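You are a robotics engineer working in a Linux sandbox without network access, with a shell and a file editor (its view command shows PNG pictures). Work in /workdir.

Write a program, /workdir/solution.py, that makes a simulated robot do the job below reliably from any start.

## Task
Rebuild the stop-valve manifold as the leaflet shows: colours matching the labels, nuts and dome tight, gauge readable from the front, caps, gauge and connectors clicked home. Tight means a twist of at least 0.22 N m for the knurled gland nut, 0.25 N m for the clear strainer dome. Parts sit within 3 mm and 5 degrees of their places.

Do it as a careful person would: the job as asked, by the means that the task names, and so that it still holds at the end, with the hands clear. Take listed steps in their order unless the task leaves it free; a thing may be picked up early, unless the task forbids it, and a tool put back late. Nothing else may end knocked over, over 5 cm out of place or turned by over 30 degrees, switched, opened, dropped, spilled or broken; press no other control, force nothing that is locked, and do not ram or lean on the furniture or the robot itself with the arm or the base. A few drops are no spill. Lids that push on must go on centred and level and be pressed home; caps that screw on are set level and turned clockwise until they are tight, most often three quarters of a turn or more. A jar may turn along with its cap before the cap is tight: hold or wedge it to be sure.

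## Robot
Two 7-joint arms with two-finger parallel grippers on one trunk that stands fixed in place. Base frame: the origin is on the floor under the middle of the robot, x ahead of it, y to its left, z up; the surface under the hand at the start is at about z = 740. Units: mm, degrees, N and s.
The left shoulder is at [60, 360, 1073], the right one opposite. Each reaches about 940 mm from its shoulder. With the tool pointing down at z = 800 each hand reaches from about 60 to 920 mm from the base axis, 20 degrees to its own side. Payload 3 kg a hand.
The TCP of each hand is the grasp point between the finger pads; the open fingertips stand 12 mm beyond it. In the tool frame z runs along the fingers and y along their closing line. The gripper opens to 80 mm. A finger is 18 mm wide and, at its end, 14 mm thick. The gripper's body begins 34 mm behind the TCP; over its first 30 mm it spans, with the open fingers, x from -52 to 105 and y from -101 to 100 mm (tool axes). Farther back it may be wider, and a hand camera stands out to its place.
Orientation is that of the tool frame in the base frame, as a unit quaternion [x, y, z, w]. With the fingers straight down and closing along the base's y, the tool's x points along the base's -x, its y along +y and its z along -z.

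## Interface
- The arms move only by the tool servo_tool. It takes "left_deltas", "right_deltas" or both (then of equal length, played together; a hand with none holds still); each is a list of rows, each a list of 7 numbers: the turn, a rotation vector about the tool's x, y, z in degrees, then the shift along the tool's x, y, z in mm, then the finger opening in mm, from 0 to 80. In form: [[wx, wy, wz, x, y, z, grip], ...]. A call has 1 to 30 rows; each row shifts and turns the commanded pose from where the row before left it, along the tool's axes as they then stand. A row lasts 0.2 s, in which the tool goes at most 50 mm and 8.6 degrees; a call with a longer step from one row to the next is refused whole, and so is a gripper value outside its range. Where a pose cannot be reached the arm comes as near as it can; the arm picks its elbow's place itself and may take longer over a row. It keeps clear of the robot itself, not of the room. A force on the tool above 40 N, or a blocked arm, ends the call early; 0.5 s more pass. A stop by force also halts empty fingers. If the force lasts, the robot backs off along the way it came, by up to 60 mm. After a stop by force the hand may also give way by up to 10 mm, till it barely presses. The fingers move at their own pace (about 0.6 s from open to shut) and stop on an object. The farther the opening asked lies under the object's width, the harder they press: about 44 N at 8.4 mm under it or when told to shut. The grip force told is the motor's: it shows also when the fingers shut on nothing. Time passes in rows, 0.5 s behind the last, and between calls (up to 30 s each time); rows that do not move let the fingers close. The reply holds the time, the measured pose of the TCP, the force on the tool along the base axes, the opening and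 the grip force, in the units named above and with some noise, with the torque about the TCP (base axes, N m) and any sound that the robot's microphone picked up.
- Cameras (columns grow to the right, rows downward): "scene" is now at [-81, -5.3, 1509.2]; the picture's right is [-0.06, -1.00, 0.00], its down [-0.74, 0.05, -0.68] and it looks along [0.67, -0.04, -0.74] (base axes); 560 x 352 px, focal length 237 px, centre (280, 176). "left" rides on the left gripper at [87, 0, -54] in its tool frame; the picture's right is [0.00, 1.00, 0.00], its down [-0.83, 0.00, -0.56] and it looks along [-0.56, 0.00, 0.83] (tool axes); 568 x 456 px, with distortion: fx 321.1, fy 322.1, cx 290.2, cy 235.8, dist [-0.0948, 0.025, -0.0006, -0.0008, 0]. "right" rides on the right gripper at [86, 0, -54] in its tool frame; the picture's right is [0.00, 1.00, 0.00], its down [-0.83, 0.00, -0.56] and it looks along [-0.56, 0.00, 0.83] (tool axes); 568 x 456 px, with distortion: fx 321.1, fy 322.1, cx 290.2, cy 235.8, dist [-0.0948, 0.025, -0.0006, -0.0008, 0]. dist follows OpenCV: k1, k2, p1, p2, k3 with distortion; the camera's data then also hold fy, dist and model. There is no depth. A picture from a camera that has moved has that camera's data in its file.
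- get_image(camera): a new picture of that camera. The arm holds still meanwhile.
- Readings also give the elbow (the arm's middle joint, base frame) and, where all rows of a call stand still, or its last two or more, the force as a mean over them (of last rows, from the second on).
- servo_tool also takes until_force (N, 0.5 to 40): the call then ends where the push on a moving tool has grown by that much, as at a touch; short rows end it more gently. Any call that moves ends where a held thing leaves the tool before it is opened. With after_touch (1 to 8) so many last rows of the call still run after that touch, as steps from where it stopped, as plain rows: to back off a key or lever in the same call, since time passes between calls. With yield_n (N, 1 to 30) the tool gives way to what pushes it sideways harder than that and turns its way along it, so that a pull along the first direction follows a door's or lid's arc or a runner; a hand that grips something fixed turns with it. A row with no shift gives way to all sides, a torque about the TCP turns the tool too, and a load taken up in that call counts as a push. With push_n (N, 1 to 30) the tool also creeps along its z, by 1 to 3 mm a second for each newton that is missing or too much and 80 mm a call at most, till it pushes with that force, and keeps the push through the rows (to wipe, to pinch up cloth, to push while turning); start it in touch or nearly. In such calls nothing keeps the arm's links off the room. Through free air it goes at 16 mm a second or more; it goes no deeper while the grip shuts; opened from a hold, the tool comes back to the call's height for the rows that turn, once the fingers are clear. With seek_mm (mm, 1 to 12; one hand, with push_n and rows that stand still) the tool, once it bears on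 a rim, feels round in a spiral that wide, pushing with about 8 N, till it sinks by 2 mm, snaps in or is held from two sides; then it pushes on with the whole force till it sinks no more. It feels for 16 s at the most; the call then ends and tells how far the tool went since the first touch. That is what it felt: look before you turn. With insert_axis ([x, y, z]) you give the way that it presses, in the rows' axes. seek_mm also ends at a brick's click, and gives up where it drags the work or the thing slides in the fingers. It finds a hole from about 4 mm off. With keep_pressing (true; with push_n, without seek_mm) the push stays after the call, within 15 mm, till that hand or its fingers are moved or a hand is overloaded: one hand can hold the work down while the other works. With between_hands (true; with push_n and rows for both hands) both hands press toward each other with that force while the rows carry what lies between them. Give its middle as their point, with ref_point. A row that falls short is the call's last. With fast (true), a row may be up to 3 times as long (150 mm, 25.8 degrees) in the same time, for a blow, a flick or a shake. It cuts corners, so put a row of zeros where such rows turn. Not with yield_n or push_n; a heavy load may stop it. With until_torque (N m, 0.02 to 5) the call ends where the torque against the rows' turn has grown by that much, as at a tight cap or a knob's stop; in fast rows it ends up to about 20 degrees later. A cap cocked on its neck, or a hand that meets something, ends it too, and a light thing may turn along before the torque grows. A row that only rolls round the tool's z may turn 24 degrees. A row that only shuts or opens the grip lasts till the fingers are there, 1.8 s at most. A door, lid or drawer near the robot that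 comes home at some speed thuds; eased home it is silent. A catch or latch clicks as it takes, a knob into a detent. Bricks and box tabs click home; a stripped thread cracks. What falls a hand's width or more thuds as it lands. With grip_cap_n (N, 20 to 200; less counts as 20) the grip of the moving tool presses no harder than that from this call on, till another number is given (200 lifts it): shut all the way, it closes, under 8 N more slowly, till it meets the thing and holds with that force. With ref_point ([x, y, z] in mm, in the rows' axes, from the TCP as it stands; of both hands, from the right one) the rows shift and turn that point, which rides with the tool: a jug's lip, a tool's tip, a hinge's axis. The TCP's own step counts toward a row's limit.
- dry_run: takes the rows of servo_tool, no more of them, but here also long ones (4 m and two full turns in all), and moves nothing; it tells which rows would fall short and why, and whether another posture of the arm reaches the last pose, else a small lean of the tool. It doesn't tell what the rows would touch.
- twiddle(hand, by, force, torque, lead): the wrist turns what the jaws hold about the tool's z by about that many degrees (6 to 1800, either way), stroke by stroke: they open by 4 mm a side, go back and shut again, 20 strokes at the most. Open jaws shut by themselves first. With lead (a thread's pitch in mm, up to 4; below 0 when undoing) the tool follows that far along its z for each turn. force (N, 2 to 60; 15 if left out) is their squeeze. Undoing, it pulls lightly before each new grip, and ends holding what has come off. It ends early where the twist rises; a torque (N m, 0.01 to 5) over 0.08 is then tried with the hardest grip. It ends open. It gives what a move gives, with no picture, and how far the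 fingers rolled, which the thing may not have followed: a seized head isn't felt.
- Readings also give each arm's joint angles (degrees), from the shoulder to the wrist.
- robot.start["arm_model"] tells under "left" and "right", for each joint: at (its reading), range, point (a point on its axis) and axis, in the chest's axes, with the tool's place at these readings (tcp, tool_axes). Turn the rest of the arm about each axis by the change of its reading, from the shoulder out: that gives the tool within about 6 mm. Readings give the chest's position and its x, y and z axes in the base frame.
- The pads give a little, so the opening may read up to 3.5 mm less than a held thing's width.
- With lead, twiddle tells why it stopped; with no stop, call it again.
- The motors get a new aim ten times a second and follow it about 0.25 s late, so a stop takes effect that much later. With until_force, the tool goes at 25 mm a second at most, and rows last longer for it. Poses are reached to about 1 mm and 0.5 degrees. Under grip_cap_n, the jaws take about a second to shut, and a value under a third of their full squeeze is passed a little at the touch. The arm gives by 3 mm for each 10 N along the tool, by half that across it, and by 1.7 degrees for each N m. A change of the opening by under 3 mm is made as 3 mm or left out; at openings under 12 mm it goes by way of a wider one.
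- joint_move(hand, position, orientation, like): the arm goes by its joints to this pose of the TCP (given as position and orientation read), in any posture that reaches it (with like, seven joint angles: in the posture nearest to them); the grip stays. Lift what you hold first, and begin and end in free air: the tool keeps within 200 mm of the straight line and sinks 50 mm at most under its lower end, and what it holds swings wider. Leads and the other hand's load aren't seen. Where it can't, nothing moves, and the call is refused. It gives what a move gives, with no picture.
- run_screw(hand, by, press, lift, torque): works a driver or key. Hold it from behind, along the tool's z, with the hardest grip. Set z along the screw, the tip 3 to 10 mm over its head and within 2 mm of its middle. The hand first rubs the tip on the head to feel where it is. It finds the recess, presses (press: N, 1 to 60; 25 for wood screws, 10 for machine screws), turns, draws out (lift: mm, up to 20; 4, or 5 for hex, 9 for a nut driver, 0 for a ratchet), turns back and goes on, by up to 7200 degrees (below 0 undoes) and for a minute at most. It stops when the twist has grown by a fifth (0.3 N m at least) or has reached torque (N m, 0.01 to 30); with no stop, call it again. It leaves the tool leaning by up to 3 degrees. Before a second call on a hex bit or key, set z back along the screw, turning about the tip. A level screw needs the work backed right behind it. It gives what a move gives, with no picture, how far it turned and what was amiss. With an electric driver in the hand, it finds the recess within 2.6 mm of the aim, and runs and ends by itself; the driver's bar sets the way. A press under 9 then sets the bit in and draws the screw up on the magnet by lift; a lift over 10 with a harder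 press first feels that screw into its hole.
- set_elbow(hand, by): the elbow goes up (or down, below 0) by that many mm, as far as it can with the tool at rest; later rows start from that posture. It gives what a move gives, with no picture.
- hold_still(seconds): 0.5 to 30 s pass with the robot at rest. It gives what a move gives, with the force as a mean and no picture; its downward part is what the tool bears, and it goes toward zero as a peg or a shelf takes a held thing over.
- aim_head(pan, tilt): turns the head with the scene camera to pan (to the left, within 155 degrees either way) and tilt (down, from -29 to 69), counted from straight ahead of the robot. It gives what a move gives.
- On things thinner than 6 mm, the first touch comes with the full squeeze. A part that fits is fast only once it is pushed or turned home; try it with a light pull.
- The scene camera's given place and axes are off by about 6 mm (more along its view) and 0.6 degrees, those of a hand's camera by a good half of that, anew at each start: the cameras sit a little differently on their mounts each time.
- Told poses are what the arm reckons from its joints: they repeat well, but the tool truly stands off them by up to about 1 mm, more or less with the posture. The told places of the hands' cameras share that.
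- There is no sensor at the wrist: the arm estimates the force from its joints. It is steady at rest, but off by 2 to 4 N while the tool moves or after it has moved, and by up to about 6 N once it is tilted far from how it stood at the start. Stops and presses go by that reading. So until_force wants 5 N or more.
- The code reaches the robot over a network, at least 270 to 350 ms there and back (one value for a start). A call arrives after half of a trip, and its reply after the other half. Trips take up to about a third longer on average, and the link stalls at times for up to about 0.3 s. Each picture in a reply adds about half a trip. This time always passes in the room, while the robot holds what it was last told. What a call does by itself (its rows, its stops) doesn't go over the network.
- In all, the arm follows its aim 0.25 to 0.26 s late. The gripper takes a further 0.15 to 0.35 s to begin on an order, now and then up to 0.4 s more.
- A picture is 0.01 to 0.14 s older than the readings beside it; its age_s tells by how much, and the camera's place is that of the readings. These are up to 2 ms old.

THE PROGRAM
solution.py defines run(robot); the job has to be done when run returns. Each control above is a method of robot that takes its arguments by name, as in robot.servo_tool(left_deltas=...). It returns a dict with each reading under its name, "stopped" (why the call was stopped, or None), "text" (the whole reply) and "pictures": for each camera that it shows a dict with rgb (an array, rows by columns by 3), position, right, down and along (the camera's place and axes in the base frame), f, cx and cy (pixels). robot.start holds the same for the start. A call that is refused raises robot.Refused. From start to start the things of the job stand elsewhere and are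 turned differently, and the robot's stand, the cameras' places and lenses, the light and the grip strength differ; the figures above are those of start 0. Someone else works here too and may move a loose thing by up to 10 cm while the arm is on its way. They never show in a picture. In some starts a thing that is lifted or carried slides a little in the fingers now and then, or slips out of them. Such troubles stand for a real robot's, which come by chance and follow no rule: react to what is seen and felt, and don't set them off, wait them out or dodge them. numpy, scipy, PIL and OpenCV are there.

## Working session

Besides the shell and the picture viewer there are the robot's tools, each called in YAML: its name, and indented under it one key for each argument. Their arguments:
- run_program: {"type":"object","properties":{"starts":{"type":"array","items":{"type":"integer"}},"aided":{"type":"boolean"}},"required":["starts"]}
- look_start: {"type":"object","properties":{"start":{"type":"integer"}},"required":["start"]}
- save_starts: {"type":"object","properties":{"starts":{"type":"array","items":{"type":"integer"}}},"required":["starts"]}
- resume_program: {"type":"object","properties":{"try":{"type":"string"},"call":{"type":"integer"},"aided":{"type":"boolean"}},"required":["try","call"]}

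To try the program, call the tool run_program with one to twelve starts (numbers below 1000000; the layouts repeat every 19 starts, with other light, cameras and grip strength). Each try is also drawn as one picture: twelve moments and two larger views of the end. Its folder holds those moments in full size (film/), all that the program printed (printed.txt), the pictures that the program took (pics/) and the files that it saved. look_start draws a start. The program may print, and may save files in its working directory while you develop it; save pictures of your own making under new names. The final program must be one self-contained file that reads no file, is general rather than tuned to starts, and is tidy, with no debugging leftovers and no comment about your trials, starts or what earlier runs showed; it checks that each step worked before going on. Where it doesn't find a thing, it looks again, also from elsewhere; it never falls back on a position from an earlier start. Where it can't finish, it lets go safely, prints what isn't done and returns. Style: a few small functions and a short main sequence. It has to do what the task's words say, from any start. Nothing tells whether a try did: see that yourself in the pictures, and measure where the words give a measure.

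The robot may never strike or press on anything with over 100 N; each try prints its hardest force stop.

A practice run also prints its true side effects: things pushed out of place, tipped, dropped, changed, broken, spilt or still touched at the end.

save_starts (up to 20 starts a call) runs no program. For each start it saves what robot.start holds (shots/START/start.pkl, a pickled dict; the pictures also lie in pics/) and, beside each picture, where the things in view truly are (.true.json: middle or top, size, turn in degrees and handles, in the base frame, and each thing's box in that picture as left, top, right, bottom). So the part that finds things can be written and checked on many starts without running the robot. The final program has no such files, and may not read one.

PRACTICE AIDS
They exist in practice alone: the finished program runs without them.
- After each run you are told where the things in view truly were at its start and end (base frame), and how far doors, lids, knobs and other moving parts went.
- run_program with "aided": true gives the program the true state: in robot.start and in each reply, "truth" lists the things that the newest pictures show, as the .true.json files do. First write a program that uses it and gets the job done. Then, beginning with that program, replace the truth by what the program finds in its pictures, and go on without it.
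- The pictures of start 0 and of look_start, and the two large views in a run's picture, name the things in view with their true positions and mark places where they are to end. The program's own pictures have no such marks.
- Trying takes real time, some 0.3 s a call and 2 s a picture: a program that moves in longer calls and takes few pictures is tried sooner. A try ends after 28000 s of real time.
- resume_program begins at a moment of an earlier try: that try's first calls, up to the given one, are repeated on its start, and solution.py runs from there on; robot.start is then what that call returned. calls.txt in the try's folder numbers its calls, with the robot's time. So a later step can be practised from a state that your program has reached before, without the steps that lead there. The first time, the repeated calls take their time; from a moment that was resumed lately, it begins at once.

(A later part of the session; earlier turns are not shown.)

```bash
cd /workdir; cat src/d_match.py src/d_search.py src/e_room.py
```

```text
# ---------------------------------------------------------------- finding things in pictures

def edge_pixels(view, body, pose):
    """The body's outline in a view: its points in the body's axes, their pixels and their normals there."""
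    points, tangents = outline(body, pose.local(view.pos))
    pixels = view.project(pose.apply(points))
    return points, pixels, unit(view.project(pose.apply(points + 0.1 * tangents)) - pixels)[:, ::-1] * [1, -1]


def rate(views, body, pose, shifts=np.zeros((1, 3))):
    """How well, up to 1, the views' edges and colours agree with the body at each shift of its pose."""
    edges, colours = [], {}
    for view in views:
        points, pixels, normals = edge_pixels(view, body, pose)
        middle = pose.apply(points.mean(0))
        slides = (view.project(middle + shifts) - view.project(middle))[:, None]
        doubled = np.c_[normals[:, 0] ** 2 - normals[:, 1] ** 2, 2 * normals.prod(1)]
        edges.append([np.sum(sample(view.edges, pixels + slides) * doubled, -1), sample(view.mask, pixels + slides)])
        for colour, spots in skin(body, pose.local(view.pos)).items():
            spots = view.project(pose.apply(spots)) + slides
            seen = sample(view.mask, spots)
            colours.setdefault(colour, []).append([likeness(sample(view.shades, spots), colour) * seen, seen])

    def mean(samples, prior):
        values, weights = np.concatenate(samples, -1).sum(-1)
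        return np.maximum(values + prior, 0) / (weights + 10)

    return mean(edges, 0) * np.prod([mean(samples, 3) for samples in colours.values()], 0) ** (0.5 / len(colours))


def edge_offsets(view, pixels, normals, reach):
    """How far along each normal the nearest strong edge lies, and how much that is worth."""
    steps = np.arange(-reach - 1, reach + 1.01, 0.25)
    profile = sample(view.tones, pixels[:, None] + normals[:, None] * steps[:, None])
    rise = norm(profile[:, 4:] - profile[:, :-4], axis=-1)
    peak = np.argmax(rise * np.exp(-0.5 * (steps[2:-2] / reach) ** 2), 1)
    rise = rise * (np.abs(np.arange(rise.shape[1]) - peak[:, None]) <= 5)
    strength = rise.max(1)
    mass = np.maximum(rise - 0.7 * strength[:, None], 1e-9)
    worth = strength ** 2 / (strength ** 2 + 0.03 ** 2) * (sample(view.mask, pixels) > 0.99)
    return mass @ steps[2:-2] / mass.sum(1), worth


def refine(views, body, pose, ways, reaches):
    """Lays the body's outline on the views' edges. Ways are rows of shift and turn, as large as is likely."""
    pivot, spent = shell(body, 6).mean(0), np.zeros(len(ways))
    for reach in reaches:
        slopes, measures = [], []
        for view in views:
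            points, pixels, normals = edge_pixels(view, body, pose)
            measures.append(edge_offsets(view, pixels, normals, reach))
            slopes.append([np.sum((view.project(pose.moved(0.01 * way, pivot).apply(points)) - pixels) * normals, 1)
                           for way in ways])
        slopes, (offsets, worth) = 100 * np.hstack(slopes), np.hstack(measures)
        step = np.zeros(len(ways))
        for scale in np.geomspace(reach, 0.6, 5):
            weighted = slopes * worth / (1 + ((offsets - step @ slopes) / scale) ** 2)
            step = np.linalg.solve(weighted @ slopes.T + 2 * np.eye(len(step)), weighted @ offsets - 2 * spent)
        pose, spent = pose.moved(step @ ways, pivot), spent + step
    return pose


def freedoms(shifts, turns=(0, 0, 0)):
    ways = np.diag([*shifts, *turns]).astype(float)
    return ways[ways.any(1)]


def settle(views, body, pose, ways, span=4.5, reaches=(3, 2, 1.5)):
    """The best pose of the body within a span of the given one, and its rating."""
    shifts = ground((-span, span, -span, span), 1.0, 0).reshape(-1, 3)
    pose = refine(views, body, pose.shifted(shifts[rate(views, body, pose, shifts).argmax()]), ways, reaches)
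    return pose, rate(views, body, pose)[0]


def best_views(views, point, count=6):
    around = point + ground((-30, 30, -30, 30), 20, 0)
    return sorted(views, key=lambda view: -sample(view.mask, view.project(around)).mean() ** 3
                  * view.faces(point) / norm(view.pos - point))[:count]


def read_dial(views, pose):
    """The gauge's pose, turned so that its x points to the top of the dial: by the needle, then by opposite ticks."""
    angles, radii = np.radians(np.arange(0, 360, 0.5)), np.arange(3, 17, 0.5)
    spots = pose.apply([GAUGE.body[-1].at(angles, radius, GAUGE.height) for radius in radii])
    darkness = 0
    for view in views:
        pixels = view.project(spots)
        grey = sample(view.tones[..., 0], pixels)
        dark = np.clip(1 - grey / ndimage.maximum_filter1d(grey, 81, mode="wrap"), 0, 0.3) * sample(view.mask, pixels)
        darkness = darkness + ndimage.gaussian_filter1d(np.sqrt(dark), 4, mode="wrap")
    zeros = darkness[radii <= 14].mean(0).argmax() + np.arange(-16, 17)
    ticks = (zeros[:, None] - 45 * np.r_[0:5, 8:13]) % len(angles)
    zero = zeros[darkness[radii > 14].mean(0)[ticks].sum(1).argmax()]
    return Pose(pose.pos, pose.rot @ turn([0, 0, zero / 2 - 135]))


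def read_labels(views, manifold):
    """The colours of the three labels, from the first valve on."""
    def match(colour, valve):
        spots = manifold.apply(ground((-90, -78, valve[1] - 20, valve[1] + 20), 2, 8))
        return sum(likeness(sample(view.shades, view.project(spots)), colour).mean()
                   for view in best_views(views, spots[0, 0]))
    return max(itertools.permutations(("red", "blue", "green")), key=lambda colours: sum(map(match, colours, VALVES)))


class Focus:
    """Many views laid over each other on level planes: each plane shows sharply what lies at its height."""
    LAYER = 4.0

    def __init__(self, views, area=AREA):
        self.views, self.area, self.planes = views, area, {}

    def plane(self, layer):
        """The edges and shades of a plane."""
        if layer not in self.planes:
            coarse = ground(self.area, 5 * CELL, TABLE + layer * self.LAYER)
            total = 1e-6
            for view in self.views:
                weight = np.clip(unit(view.pos - coarse)[..., 2:], 0, 1) ** 6 * view.faces(coarse)[..., None]
                fine = cv2.resize(np.float32(np.dstack([view.project(coarse), weight])), None, fx=5, fy=5)
                seen = cv2.remap(view.masked, fine[..., :2].copy(), None, cv2.INTER_LINEAR)
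                total = total + seen * fine[..., 2:] / np.float32([*view.white, 255])
            balanced = total[..., :3] / total[..., 3:]
            self.planes[layer] = edges_of(tones_of(balanced), total[..., 3] > 0.01), shades_of(balanced)
        return self.planes[layer]

    def gather(self, points, maps):
        """The mean, for each cell as the origin, of what maps(layer, index) holds at the points."""
        cells = np.round((points - TABLE * UP) / (-CELL, -CELL, self.LAYER)).astype(int)
        return sum(np.roll(maps(layer, i), (x, y), (0, 1)) for i, (x, y, layer) in enumerate(cells)) / len(cells)

    def scores(self, body, pose, colour_map):
        """How well the body, seen from above, fits when its pose is shifted to each cell."""
        eye = pose.local(pose.pos + 1e4 * UP)
        points, tangents = outline(body, eye)
        x, y, _ = (tangents @ pose.rot.T).T
        doubled = np.float32([x * x - y * y, -2 * x * y]).T
        edges = self.gather(pose.apply(points), lambda layer, i: cv2.transform(self.plane(layer)[0], doubled[i:i + 1]))
        colours = [self.gather(pose.apply(spots), lambda layer, _: colour_map(layer, colour))
                   for colour, spots in skin(body, eye).items()]
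        return np.maximum(edges, 0) * np.prod(colours, 0) ** (0.5 / len(colours))

    def proposals(self, body, poses, count, floors=None):
        """The likeliest places of a body, each in the best of the poses (over the origin) that the floors can bear."""
        cells = ground(self.area, CELL, 0)
        colour_map = lru_cache(40)(lambda layer, colour: likeness(self.plane(layer)[1], colour))
        best = choice = 0
        for index, pose in enumerate(poses):
            scores = self.scores(body, pose, colour_map)
            if floors is not None:
                scores *= floors[cells_of(cells)].T > pose.apply(shell(body, 6))[:, 2].min() - 5
            best, choice = np.maximum(best, scores), np.where(scores > best, index, choice)
        peaks = np.argwhere(best == cv2.dilate(best, np.ones((11, 11))))
        peaks = peaks[np.argsort(-best[tuple(peaks.T)])[:count]]
        return [poses[choice[i, j]].shifted(cells[i, j]) for i, j in peaks]


# ---------------------------------------------------------------- room to move

def cells_of(points, cell=CELL):
    """The indices of the points in a map of the area."""
    counts = np.subtract(AREA[1::2], AREA[::2]) // cell
    return tuple(np.clip((points[..., :2] - AREA[::2]) // cell, 0, counts - 1).astype(int).T)


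def disc(radius):
    return cv2.getStructuringElement(cv2.MORPH_ELLIPSE, (2 * int(np.ceil(radius / CELL)) + 1,) * 2)


def stereo_points(first, second):
    """What two views taken side by side both see, matched in their pictures of the table's plane."""
    a, b = sorted((first, second), key=lambda view: view.pos[1])
    step = 1.5
    grid = ground((a.pos[0] - 10, a.pos[0] + 900, a.pos[1] - 700, a.pos[1] + 520), step, TABLE)
    pixels = a.project(grid), b.project(grid)
    matcher = cv2.StereoSGBM_create(-8, 112, 5, P1=600, P2=3600, disp12MaxDiff=1, uniquenessRatio=8,
                                    speckleWindowSize=80, speckleRange=1, mode=cv2.STEREO_SGBM_MODE_SGBM_3WAY)
    shift = matcher.compute(sample(a.rgb, pixels[0]), sample(b.rgb, pixels[1])) / 16
    columns = np.clip(np.arange(shift.shape[1]) - np.round(shift).astype(int), 0, shift.shape[1] - 1)
    good = (shift > -8) & (sample(a.mask, pixels[0]) * np.take_along_axis(sample(b.mask, pixels[1]), columns, 1) > 0.99)
    share = shift[good] * step / (shift[good] * step + b.pos[1] - a.pos[1])
    return grid[good] + share[:, None] * (a.pos - grid[good])


def relief(views):
    """The height of everything in the area; zero where it was not seen."""
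    maps = []
    for first, second in zip(views, views[1:]):
        if abs(first.pos[0] - second.pos[0]) < 10 and 40 < abs(first.pos[1] - second.pos[1]) < 100:
            points = stereo_points(first, second)
            maps.append(np.zeros(ground(AREA, 2 * CELL, 0).shape[:2], np.float32))
            np.maximum.at(maps[-1], cells_of(points, 2 * CELL), points[:, 2])
    maps = np.sort(maps, 0)[::-1]
    heights = np.take_along_axis(maps, np.maximum(1, ((maps > 0).sum(0) - 1) // 2)[None], 0)[0]
    return cv2.resize(cv2.medianBlur(heights, 3), None, fx=2, fy=2, interpolation=cv2.INTER_NEAREST)


def mosaic(views, points):
    """How white the views show points, up to about 1."""
    total = 1e-9
    for view in views:
        weight = view.faces(points) * (300 / norm(points - view.pos, axis=-1)) ** 4
        total = total + sample(view.masked, view.project(points)) * weight[..., None] / [*view.white, 255]
    return total[..., :3].min(-1) / total[..., 3]


def leaflets(views, nearest):
    """The height map of the leaflets that lean back behind the work: white paper that is sharp on a leaning plane."""
    slope, feet = np.tan(np.radians(30)), nearest + np.arange(0, 81, 3)
    rise, y, _ = np.moveaxis(ground((30, 140, *AREA[2:]), CELL, 0), -1, 0)
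    greys = [mosaic(views, np.dstack([foot + slope * rise, y, TABLE + rise])) for foot in feet]
    white = ndimage.grey_closing(np.percentile(greys, 75, axis=1), (1, 11))
    paper = white > np.percentile(white, [10, 60]).mean()
    sharp = ndimage.uniform_filter1d(np.square(np.diff(greys, axis=1)).sum(1), 31)
    best = ndimage.median_filter(filled(sharp.argmax(0), ndimage.binary_erosion(paper.all(0), iterations=8)), 31)
    heights = np.minimum(ground(AREA, CELL, 0)[..., 0] - feet[best], 290 * slope) / slope
    return np.float32((TABLE + heights) * (heights > 0) * paper[best, np.arange(len(best))])


def filled(values, known):
    """The values, each unknown one replaced by the nearest that is known."""
    return values[tuple(ndimage.distance_transform_edt(~known, return_distances=False, return_indices=True))]


def painted(clouds):
    """The height map of clouds of points."""
    heights = np.zeros(ground(AREA, CELL, 0).shape[:2], np.float32)
    for points in clouds:
        np.maximum.at(heights, cells_of(points), points[:, 2])
    return heights


@cache
def hand_points(opening):
    """Points on the gripper and its camera, in the tool's axes."""
    finger = np.concatenate([box((-9, 0, -5.5), (9, 14, 11.5), 4), box((-9, 8, -14), (9, 20, -7), 4),
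                             box((-9, 14, -34), (9, 26, -17), 4)]) + (0, opening / 2, 0)
    return np.concatenate([finger, finger * (1, -1, 1), box((-21, -102, -115), (21, 102, -34), 7),
                           box((-52, -14, -82), (-27, 14, -45), 7), box((74, -14, -83), (110, 14, -50), 7),
                           box((21, -14, -115), (95, 14, -70), 9)])


class Space:
    """Tells how near points come to the measured things and to the scenery, whose heights tend to read high."""
    COSTS = {14: 0, 8: 0.5, 4: 1.5, 2: 4, 0: 7}

    def __init__(self, things, scenery):
        self.things, self.heights = things, np.maximum(things, scenery)
        self.solid, self.core = cv2.dilate(things, disc(2)), cv2.erode(scenery, disc(2))
        self.maps = {margin: cv2.dilate(self.heights, disc(margin)) + margin for margin in self.COSTS}

    def overlap(self, points, floor=TABLE):
        """How far the points have to rise to be just clear of the measured things and a floor."""
        return np.max(np.maximum(self.solid[cells_of(points)], floor) + 1.5 - points[:, 2])

    def crowding(self, points):
        """Zero with room to spare, more with less, infinite in touch."""
        if self.overlap(points) > 0:
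            return np.inf
        cells, heights = cells_of(points), points[:, 2]
        for margin, cost in self.COSTS.items():
            depth = np.max(self.maps[margin][cells] - heights)
            if depth < 0:
                return cost
        if depth > 15:
            depth = 6 + max(0, np.max(self.core[cells] - heights))
        return 8 + depth if depth < 21 else np.inf

    def hides(self, point, eye):
        ray = np.linspace(point, eye, 30)[4:]
        return np.any(self.heights[cells_of(ray)] > ray[:, 2])

    def shortfall(self, points):
        """How far the points have to rise to have room to spare, also over a part that stands where none is known."""
        return np.max(np.maximum(self.maps[14][cells_of(points)], TABLE + 66) - points[:, 2])
```

```bash
cd /workdir; cat src/f_arm.py src/g_plan.py
```

```text
# ---------------------------------------------------------------- arms
# A station is a pose of the tool: x, y, z, yaw, tilt, bank. Its yaw is not wrapped, so the wrist stays in its range.

class Trouble(Exception):
    """A step did not work."""


class Stuck(Trouble):
    """A step did not work, and trying again will not help."""


def tool_at(station):
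    return Pose(station[:3], attitude(*station[3:]))


def station_at(point, yaw=0.0, tilt=0.0, bank=0.0):
    return np.array([*point, yaw, tilt, bank], float)


def raised(station, rise):
    return station + (0, 0, rise, 0, 0, 0)


def slant(tilt, bank):
    """What it costs that the tool is not upright."""
    return abs(tilt) / 12 + abs(bank) / 3


def between(start, goal, stride):
    count = int(max(norm((goal - start)[:3]) / stride, norm((goal - start)[3:]) / 7.5)) + 1
    return np.linspace(start, goal, count + 1)[1:]


class Arm:
    STILL = [0] * 6
    BALL = np.array([(0, 0, -1), *(attitude(yaw, tilt)[:, 2] for tilt in (40, 75) for yaw in range(0, 360, 40))])

    def __init__(self, robot, hand):
        self.robot, self.hand, self.side = robot, hand, 1 if hand == "left" else -1
        self.shoulder = np.array([60, 360 * self.side, 1073])
        self.rest = station_at((380, 540 * self.side, 1060))
        self.opening, self.mount, self.white, self.clicked = 80.0, np.zeros(6), None, False
        self.load = self.grasp = self.held = None
        self.goal, self.shunned = self.rest, np.zeros((0, 6))
        self.read(robot.start)

    def read(self, reply):
        self.tool = Pose(np.array(reply[f"{self.hand}_position"], float),
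                         Rotation.from_quat(reply[f"{self.hand}_orientation"]).as_matrix())
        self.gap, self.joints = reply[f"{self.hand}_finger_gap"], reply[f"{self.hand}_joint angles"]
        middle, rot = self.middle_yaw(self.tool.pos), self.tool.rot
        self.station = station_at(self.tool.pos, middle + wrap(heading(-rot[:, 0]) - middle),
                                  np.degrees(np.arcsin(-rot[2, 0])), heading(-rot[2, :0:-1]))
        if self.load:
            self.load.pose = self.tool.outer(self.held)
            if "left the tool" in (reply["stopped"] or "") or self.gap < 2:
                self.load = None
                raise Trouble("it slipped out of the fingers")

    def call(self, control, **options):
        try:
            reply = getattr(self.robot, control)(**options)
        except self.robot.Refused as refusal:
            raise Trouble(f"{control} was refused: {refusal}")
        self.clicked |= any(line.startswith("heard") and ("snap" in line or "click" in line)
                            for line in reply["text"].splitlines())
        return reply

    def servo(self, rows, **options):
        """Plays rows of turn and shift; returns why it stopped short, if it did."""
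        reply = self.call("servo_tool", **{f"{self.hand}_deltas": [[*map(float, row), self.opening] for row in rows]},
                          **options)
        self.read(reply)
        return reply["stopped"]

    def follow(self, stations, **options):
        tools = [self.tool, *map(tool_at, stations)]
        steps = [before.inner(after) for before, after in zip(tools, tools[1:])]
        rows = [[*Rotation.from_matrix(step.rot).as_rotvec(degrees=True), *step.pos] for step in steps]
        return self.servo(rows + [self.STILL], **options)

    def go(self, goal, stride=45.0, within=2.0, **options):
        """Goes straight to a station; returns why it stopped short, if it did."""
        for _ in range(3 + len(between(self.station, goal, stride)) // 29):
            stopped = self.follow(between(self.station, goal, stride)[:29], **options)
            if stopped or norm((self.station - goal) * (1, 1, 1, 1.5, 1.5, 1.5)) < within:
                return stopped
        return "out of reach"

    def move(self, goal, stride=45.0, within=2.0, **options):
        stopped = self.go(goal, stride, within, **options)
        if stopped:
            raise Trouble(f"the {self.hand} arm stopped: {stopped}")

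    def sink(self, station, force):
        """Goes down slowly till it pushes with a force; it aims past the station, as the arm gives up and outward."""
        goal = raised(station, -1 - 0.7 * force)
        goal[:2] += 0.1 * (force - 6) * unit((self.shoulder - goal[:3])[:2])
        self.follow(between(self.station, goal, max(1.4, norm(self.station - goal) / 28)), until_force=force)

    def roll(self, yaw, lead=0.0, **options):
        """Turns the upright tool about its own axis to a yaw, following a thread's lead."""
        angle = self.station[3] - yaw
        count = int(abs(angle) / 22.5) + 1
        return self.servo([np.array([0, 0, 1, 0, 0, lead / 360]) * angle / count] * count, **options)

    def grip(self, opening):
        if opening != self.opening:
            self.opening, self.load = float(opening), None
            self.servo([self.STILL])

    def resists(self):
        """Whether the held part stays where it is under a light pull."""
        return bool(self.go(raised(self.station, 14), 1.5, until_force=9))

    def release(self):
        if self.opening == 0 and self.gap > 2:
            self.grip(self.gap + 10)

    def withdraw(self):
        self.release()
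        self.go(raised(self.station, 55), 20, within=12)

    def look(self):
        picture = self.call("get_image", camera=self.hand)["pictures"][self.hand]
        return View(picture, self.tool, self.gap, self.mount, self.white)

    @property
    def twisted(self):
        """Whether the elbow has wandered far from its place on top."""
        return abs(self.joints[2]) > 55

    def untwist(self):
        self.read(self.call("joint_move", hand=self.hand, position=self.rest[:3].tolist(), orientation=[0, 1, 0, 0],
                            like=[0, 0, 0, 120, 0, 60, 0]))

    def middle_yaw(self, point):
        return heading(point[:3] - self.shoulder) - 45 * self.side

    def yaws(self, point, first=0.0, period=15):
        """The yaws, a period apart, that the wrist can take at a point."""
        middle = self.middle_yaw(point)
        yaws = middle + wrap(np.arange(first, first + 359, period) - middle)
        return yaws[np.abs(yaws - middle) < 152]

    def limb(self, tool):
        """The last joint, the wrist and the way from there to the elbow, with the elbow on top."""
        along = tool.rot[:, 2]
        last = tool.pos - 207 * along
        out = last - self.shoulder
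        wrist = last - 88 * unit(out - along * (out @ along))
        span, back = norm(self.shoulder - wrist), unit(self.shoulder - wrist)
        bend = np.arccos(min(1, (392 ** 2 + span ** 2 - 326 ** 2) / (2 * 392 * span)))
        return last, wrist, np.cos(bend) * back + np.sin(bend) * unit(UP - back * back[2])

    def slack(self, station):
        """How many millimetres or degrees the arm is from the ends of its reach and the wrist's ranges."""
        tool = tool_at(station)
        last, wrist, forearm = self.limb(tool)
        span, back, inward = norm(wrist - self.shoulder), unit(forearm + 0.21 * UP), unit(wrist - last)
        bend = heading((-back @ tool.rot[:, 2], back @ inward))
        spin = heading((back + max(0, 0.35 - back @ inward) * inward) @ tool.rot)
        nominal = self.middle_yaw(station) - station[3]
        roll = nominal + wrap(-spin - 45 * self.side - nominal)
        return min(719 - span, span - 230, 280 + self.side * station[1], 154 - abs(roll), bend + 8)

    def points(self, station, opening):
        """Points on the hand and on the underside of the wrist and the forearm."""
        tool = tool_at(station)
        last, wrist, forearm = self.limb(tool)
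        across = unit(np.array([forearm[1], -forearm[0], 0]))
        balls = [(tool.apply((0, 0, -z)), 46) for z in (130, 160, 185)] + [((last + wrist) / 2, 54), (last, 54)]
        balls += [(wrist + side * across + far * forearm, 54) for side in (-50, 0, 50) for far in (0, 50, 100, 150)]
        return np.concatenate([tool.apply(hand_points(opening)), *(at + radius * self.BALL for at, radius in balls)])

    def strain(self, station, opening, space):
        """What a station costs: little when it is upright, well within reach, clear of things and free of troubles."""
        slack = min(self.slack(station), self.slack(raised(station, 60)))
        if slack < 1:
            return np.inf
        twist = wrap(station[3] - heading(station[:3] - self.shoulder))
        troubles = np.exp(-np.square((self.shunned - station) / (50, 50, 1000, 25, 12, 12)).sum(1)).sum()
        return (space.crowding(self.points(station, opening)) + 8 * troubles
                + slant(*station[4:]) + 12 / (slack + 2) + abs(twist) / 150)

    def route(self, goal):
        """Stations that lead to the goal; a strained arm draws in and rights the hand before it turns it."""
        enough = min(20, self.slack(self.station), self.slack(goal)) - 1
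        if min(map(self.slack, between(self.station, goal, 30))) > enough:
            return np.array([self.station, goal])
        drawn = [station_at(end[:3], end[3]) for end in (self.station, goal)]
        for end in drawn:
            reach = (end[:3] - self.shoulder)[:2]
            end[:2] = self.shoulder[:2] + unit(reach) * min(norm(reach), 590)
        return np.array([self.station, *drawn, goal])

    def travel(self, goal, space):
        """Rises, crosses clear of everything, and comes down on the goal."""
        self.goal, route = goal, self.route(goal)
        load = self.held.apply(shell(self.load.kind.body, 6)) if self.load else np.zeros((0, 3))
        stations = [route[0], *np.concatenate([between(a, b, 12) for a, b in zip(route, route[1:])])]
        clouds = [np.r_[self.points(station, round(self.gap)), tool_at(station).apply(load)] for station in stations]
        height = max(station[2] + space.shortfall(cloud) for station, cloud in zip(stations, clouds))
        route[:, 2] = np.maximum(route[:, 2], height)
        for station in (*route, goal):
            if norm(station - self.station) > 3:
                self.move(station, 25 if self.load else 45, within=8)

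    def viewpoints(self, point, space):
        """Stations, spread round a point, from which the camera looks down on it."""
        stations = []
        for yaw in self.middle_yaw(point) + np.arange(-130, 131, 32.5):
            for slope in (15, 28, 42):
                rot = attitude(yaw, slope - 34)
                station = station_at(point - rot @ (MOUNT_PLACE + 250 * MOUNT_TURN[:, 2]), yaw, slope - 34)
                if self.slack(station) > 8 and space.crowding(self.points(station, 80)) == 0:
                    stations.append(station)
                    break
        return stations[::(1 + (len(stations) > 4)) * (1 if self.station[3] < self.middle_yaw(point) else -1)]


# ---------------------------------------------------------------- loose parts

@dataclass(eq=False)
class Part:
    kind: Kind
    pose: Pose
    lost: bool = False      # it may not be where its pose says
    square: bool = True     # it is known to stand plumb
    searches: int = 0       # since it was last in a hand

    def points(self, spacing=1.4):
        return self.pose.apply(shell(self.kind.body, spacing))

    @property
    def middle(self):
        return self.pose.apply(self.kind.middle)

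    @property
    def level(self):
        """Whether it stands on its foot or on its head."""
        return abs(self.pose.lean - 90) > 84

    @property
    def sunk(self):
        """Whether it stands in a hole of the rack or the manifold."""
        return self.kind.tall and not self.kind.screws and self.pose.lean < 12 and self.pose.pos[2] > TABLE + 3

    @property
    def visible(self):
        """Its body, without the foot that a hole hides; of the clear dome on its side, just the outline."""
        if self.kind == DOME and abs(self.pose.lean - 90) < 50:
            return LYING_DOME
        return self.kind.body + hiding([Ring(-1, 14, 40, 0, "brass")] * int(self.sunk))

    def observed(self, views, span=4.5, reaches=(3, 2, 1.5)):
        """The part as it lies in views, and how well it fits them."""
        kind, pose, shifts = self.kind, self.pose, (8, 8, (3 - self.square) * (len(views) > 1 and self.kind != DOME))
        if not self.square:
            pose, rating = settle(views, self.visible, pose, freedoms(shifts, (8, 8, 8)), span, reaches)
        if self.square or 90 - abs(pose.lean - 90) < (2.5 if kind.tall else 6):
            ways = freedoms(shifts, (0, 0, 10 * (kind == WHEEL)))
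            pose, rating = settle(views, self.visible, pose.plumbed(), ways, span, reaches)
        if kind.reversible and pose.lean > 90:
            pose = pose.moved(np.r_[0, 0, 0, 180 * pose.rot[:, 0]], kind.middle)
        return replace(self, pose=read_dial(views, pose) if kind == GAUGE and pose.lean < 15 else pose), rating


def standing(kind):
    """The poses, over the origin, in which a part stands on the table or in a rack."""
    foot = TABLE + (7 if kind in (GAUGE, CONNECTOR) else 0)
    return [Pose(foot * UP, turn([0, 0, yaw])) for yaw in ((0, 15, 30) if kind == WHEEL else (0,))]


def fallen(kind):
    """Groups of poses, over the origin, in which a part may rest on the table, the plate, the rack or the casting."""
    groups = [[pose.rot for pose in standing(kind)]] + [[turn([0, 180, 0])]] * (not kind.reversible)
    span = 90 if kind == DOME else 180  # the lying dome looks nearly square
    for lean in (60, 90) if kind == GAUGE else (90,):
        groups += [[turn([0, 0, first + yaw]) @ turn([0, lean, 0]) for yaw in range(0, span, 18)]
                   for first in range(0, 180 if kind.reversible else 360, span)]
    points = shell(kind.body, 6)
    return [[Pose((TABLE + floor + 0.5 - np.min(points @ rot[2])) * UP - rot @ kind.middle * (1, 1, 0), rot)
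             for rot in rots for floor in (0, 8, 21, 46)] for rots in groups]


def cocked(views, seat):
    """The likeliest pose of a ring that lies or hangs on its neck's rim or sticks under it, and its rating."""
    guesses = [(SEAL.body + hiding([Ring(-20, SEAL.travel - rise, 18, 0, "brass")]),
                seat.outer(Pose(turn([0, 0, yaw]) @ (shift, 0, rise), turn([0, 0, yaw]) @ turn([0, lean, 0]))))
               for lean, shift, rise in ((0, 4, 19), (10, 0, 10), (17, 0.5, 13.5), (31, 2, 14))
               for yaw in range(0, 360, 30)]
    body, pose = max(guesses, key=lambda guess: rate(views, *guess)[0])
    return settle(views, body, pose, freedoms((3, 3, 2), (8, 8, 0)), 2.5)


# ---------------------------------------------------------------- choosing how to take and set down a part

@dataclass
class Grasp:
    arm: Arm
    yaw: float
    tilt: float
    bank: float
    height: float           # of the pads' middle on the part
    width: float
    wall: float = 0.0       # how far the pads are off the part's axis, along their closing line
    short: float = 0.0      # how far they stop short of it
    lowest: float = 0.0     # the height under which the tool would touch something

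    PLAY = 11

    @property
    def opening(self):
        return self.width + self.PLAY

    def station(self, part):
        yaw = self.yaw + (not part.level) * np.clip(wrap(heading(part.pose.rot[:, 2]) - self.yaw, 180), -15, 15)
        ahead, across, _ = attitude(yaw, 0).T
        x, y, z = (part.pose.apply(self.height * UP) + self.wall * across + np.sign(self.tilt) * self.short * ahead
                   - 3 * attitude(yaw, self.tilt, self.bank)[:, 2])
        return station_at((x, y, max(z, self.lowest)), yaw, self.tilt, self.bank)

    def held(self, part, station=None):
        """The part's pose to the tool once the fingers, shut at a station, have squared and centred it."""
        held = tool_at((self.station(part) if station is None else station)[:5]).inner(part.pose)
        return held.shifted((0, -self.wall - held.apply(self.height * UP)[1], 0))

    def cover(self, part):
        """How much of the part's length lies between the pads; nothing if the part would meet the palm."""
        held, body = self.held(part), part.kind.body
        heights = np.arange(0, part.kind.height, 0.5)
        gripped = np.any([(heights > ring.bottom) & (heights < ring.top)
                          for ring in body if self.wall or abs(2 * ring.outer - self.width) < 3], 0)
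        x, _, z = held.apply(heights[gripped, None] * UP).T
        return np.sum((np.abs(x) < 8) & (np.abs(z - 3) < 8.5)) / 2 * (held.apply(shell(body, 6))[:, 2].min() > -31)


@dataclass
class Move:
    """Taking a part to its seat, or first to a clearing."""
    cost: float = np.inf
    part: Part = None
    grasp: Grasp = None
    direct: bool = False

    @property
    def awkward(self):
        return self.cost > 20


def grasps(arm, part, tilt, bank, space):
    """The ways in which an arm can take a part at a tilt and a bank, each with its cost."""
    kind, floor = part.kind, max(TABLE, part.points(6)[:, 2].min() - 1)
    yaws = arm.yaws(part.middle) if part.level else arm.yaws(part.middle, heading(part.pose.rot[:, 2]), 180)
    shorts = (0, 5) if abs(tilt) > 25 and part.level else (0,)
    for yaw, grip, wall, short in itertools.product(yaws, kind.grips, {kind.wall, -kind.wall}, shorts):
        grasp = Grasp(arm, yaw, tilt, bank, *grip, wall, short)
        station = grasp.station(part)
        if arm.slack(station) > 1:
            grasp.lowest = station[2] + space.overlap(tool_at(station).apply(hand_points(grasp.opening)), floor) + 1
            cover = grasp.cover(part)
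            strain = arm.strain(grasp.station(part), grasp.opening, space) if cover >= 3 else np.inf
            if strain < np.inf:
                blind = space.hides(part.middle, tool_at(raised(station, 30)).apply(MOUNT_PLACE))
                yield strain + 6 / cover + short / 3 + kind.grips.index(grip) + 6 * blind, grasp


def holding(held, foot, yaw):
    """The station that stands a part, held in this pose to the tool, upright on a point."""
    tilt = heading(-held.rot[::-2, 2])
    return station_at(foot - attitude(yaw, tilt) @ held.pos, yaw, tilt)


def cheapest(options):
    return min(options, key=lambda option: option[0], default=(np.inf, None))


def seating(grasp, kind, held, seat, space):
    """The cheapest yaw at which to bring a held part to its seat, with its cost."""
    arm, foot = grasp.arm, seat.pos + 22 * bool(kind.wall) * UP
    spin = heading(tool_at(holding(held, foot, 0)).outer(held).rot[:, 0])
    yaws = arm.yaws(foot, heading(seat.rot[:, 0]) - spin, kind.period) if kind.period else arm.yaws(foot)
    return cheapest((arm.strain(holding(held, foot, yaw), grasp.opening, space), yaw) for yaw in yaws)


def restings(grasp, kind, held, spots, space, limit=np.inf):
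    """The stations at which a held part can be let go on the table, each with its cost; upright is cheapest."""
    arm, upright = grasp.arm, holding(held, UP, 0)[4]
    for lean, ease in itertools.product((0, -90, 90, 180), (0, 6, 12)):
        tilt = wrap(upright + lean) - ease * np.sign(wrap(upright + lean))
        heights = attitude(0, tilt)[2]
        depth = -np.min(held.apply(shell(kind.body, 3)) @ heights)
        drop = max(0, 2 - np.min(hand_points(grasp.opening) @ heights) - depth)
        toll = (abs(lean) + ease + drop ** 2 / 2) / 3
        needless = ease and (abs(tilt) < 20 or kind.tall and not lean)
        if not -61 < tilt < 41 or drop > 14 or toll + 1 > limit or needless:
            continue
        for spot in spots:
            for yaw in arm.yaws(spot, period=30):
                aside = attitude(yaw, tilt) @ held.apply(kind.middle) * (1, 1, 0)
                station = station_at(spot - aside + (depth + drop) * UP, yaw, tilt)
                cost = arm.strain(station, grasp.opening, space) + toll
                if abs(lean) == 90 and cost < np.inf:
                    cost += arm.strain(station_at(spot + 28 * UP, yaw, -55 if lean < 0 else 35), grasp.opening, space)
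                yield cost, station


def best_move(bench, part, seat, best, ignoring=()):
    """The cheapest move of a part toward a seat (or aside, without one), unless the best so far is cheaper."""
    kind, space, spots = part.kind, bench.space(part, *ignoring), bench.clearings(part)
    plain = [Grasp(arm, 0, 0, 0, *kind.grips[0], kind.wall) for arm in bench.arms if seat]
    least = min([12] + [seating(grasp, replace(kind, period=0), grasp.held(Part(kind, seat)), seat, space)[0]
                        for grasp in plain])
    for tilt, bank in sorted(itertools.product(range(-60, 41, 5), (0, -18, 18)), key=lambda pair: slant(*pair)):
        if slant(tilt, bank) + least > best.cost:
            break
        fitting = tilt == 0 if kind.screws or kind.wall else -26 < tilt < 21
        direct = seat and part.pose.lean < 6 and fitting and not bank
        options = [option for arm in bench.arms for option in grasps(arm, part, tilt, bank, space)]
        for cost, grasp in sorted(options, key=lambda option: option[0]):
            held, detour = grasp.held(part), least + 6
            rest = seating(grasp, kind, held, seat, space)[0] if direct and cost + least < best.cost else np.inf
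            detour += cheapest(restings(grasp, kind, held, spots, space, min(rest, best.cost - cost) - detour))[0]
            if cost + min(rest, detour) < best.cost:
                best = Move(cost + min(rest, detour), part, grasp, rest <= detour)
    return best


def plan(bench, parts, port):
    """The cheapest move toward a port of any of the parts, or of a neighbour that makes that move awkward."""
    best = Move()
    for part in parts:
        best = best_move(bench, part, bench.seat(part.kind, port), best)
    for part in parts if best.awkward else ():
        near = [other for other in bench.known() if other is not part and norm(other.middle - part.middle) < 150]
        ideal = best_move(bench, part, bench.seat(part.kind, port), Move(best.cost - 5), near) if near else Move()
        if ideal.part:
            hand = ideal.grasp.arm.points(ideal.grasp.station(part), ideal.grasp.opening)
            aside = best_move(bench, min(near, key=lambda other: cdist(hand, other.points(6)).min()), None, Move(35))
            best = aside if aside.part else best
    return best


def raking(bench, part):
    """The cheapest way to hook the shut, slanting fingers into the ring and draw it back: start and end, or None."""
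    space, options = bench.space(part), []
    for arm, tilt, length in itertools.product(bench.arms, (-45, -30), (35, 50, 70)):
        for yaw in arm.yaws(part.middle):
            hooks = [Grasp(arm, yaw, tilt, 0, 15.2, -Grasp.PLAY, short=short) for short in (4, length / 2, length)]
            cost = sum(arm.strain(hook.station(part), 0, space) for hook in hooks)
            options += [(cost - length / 10, hooks[::2])] if cost < np.inf else []
    return cheapest(options)[1]
```

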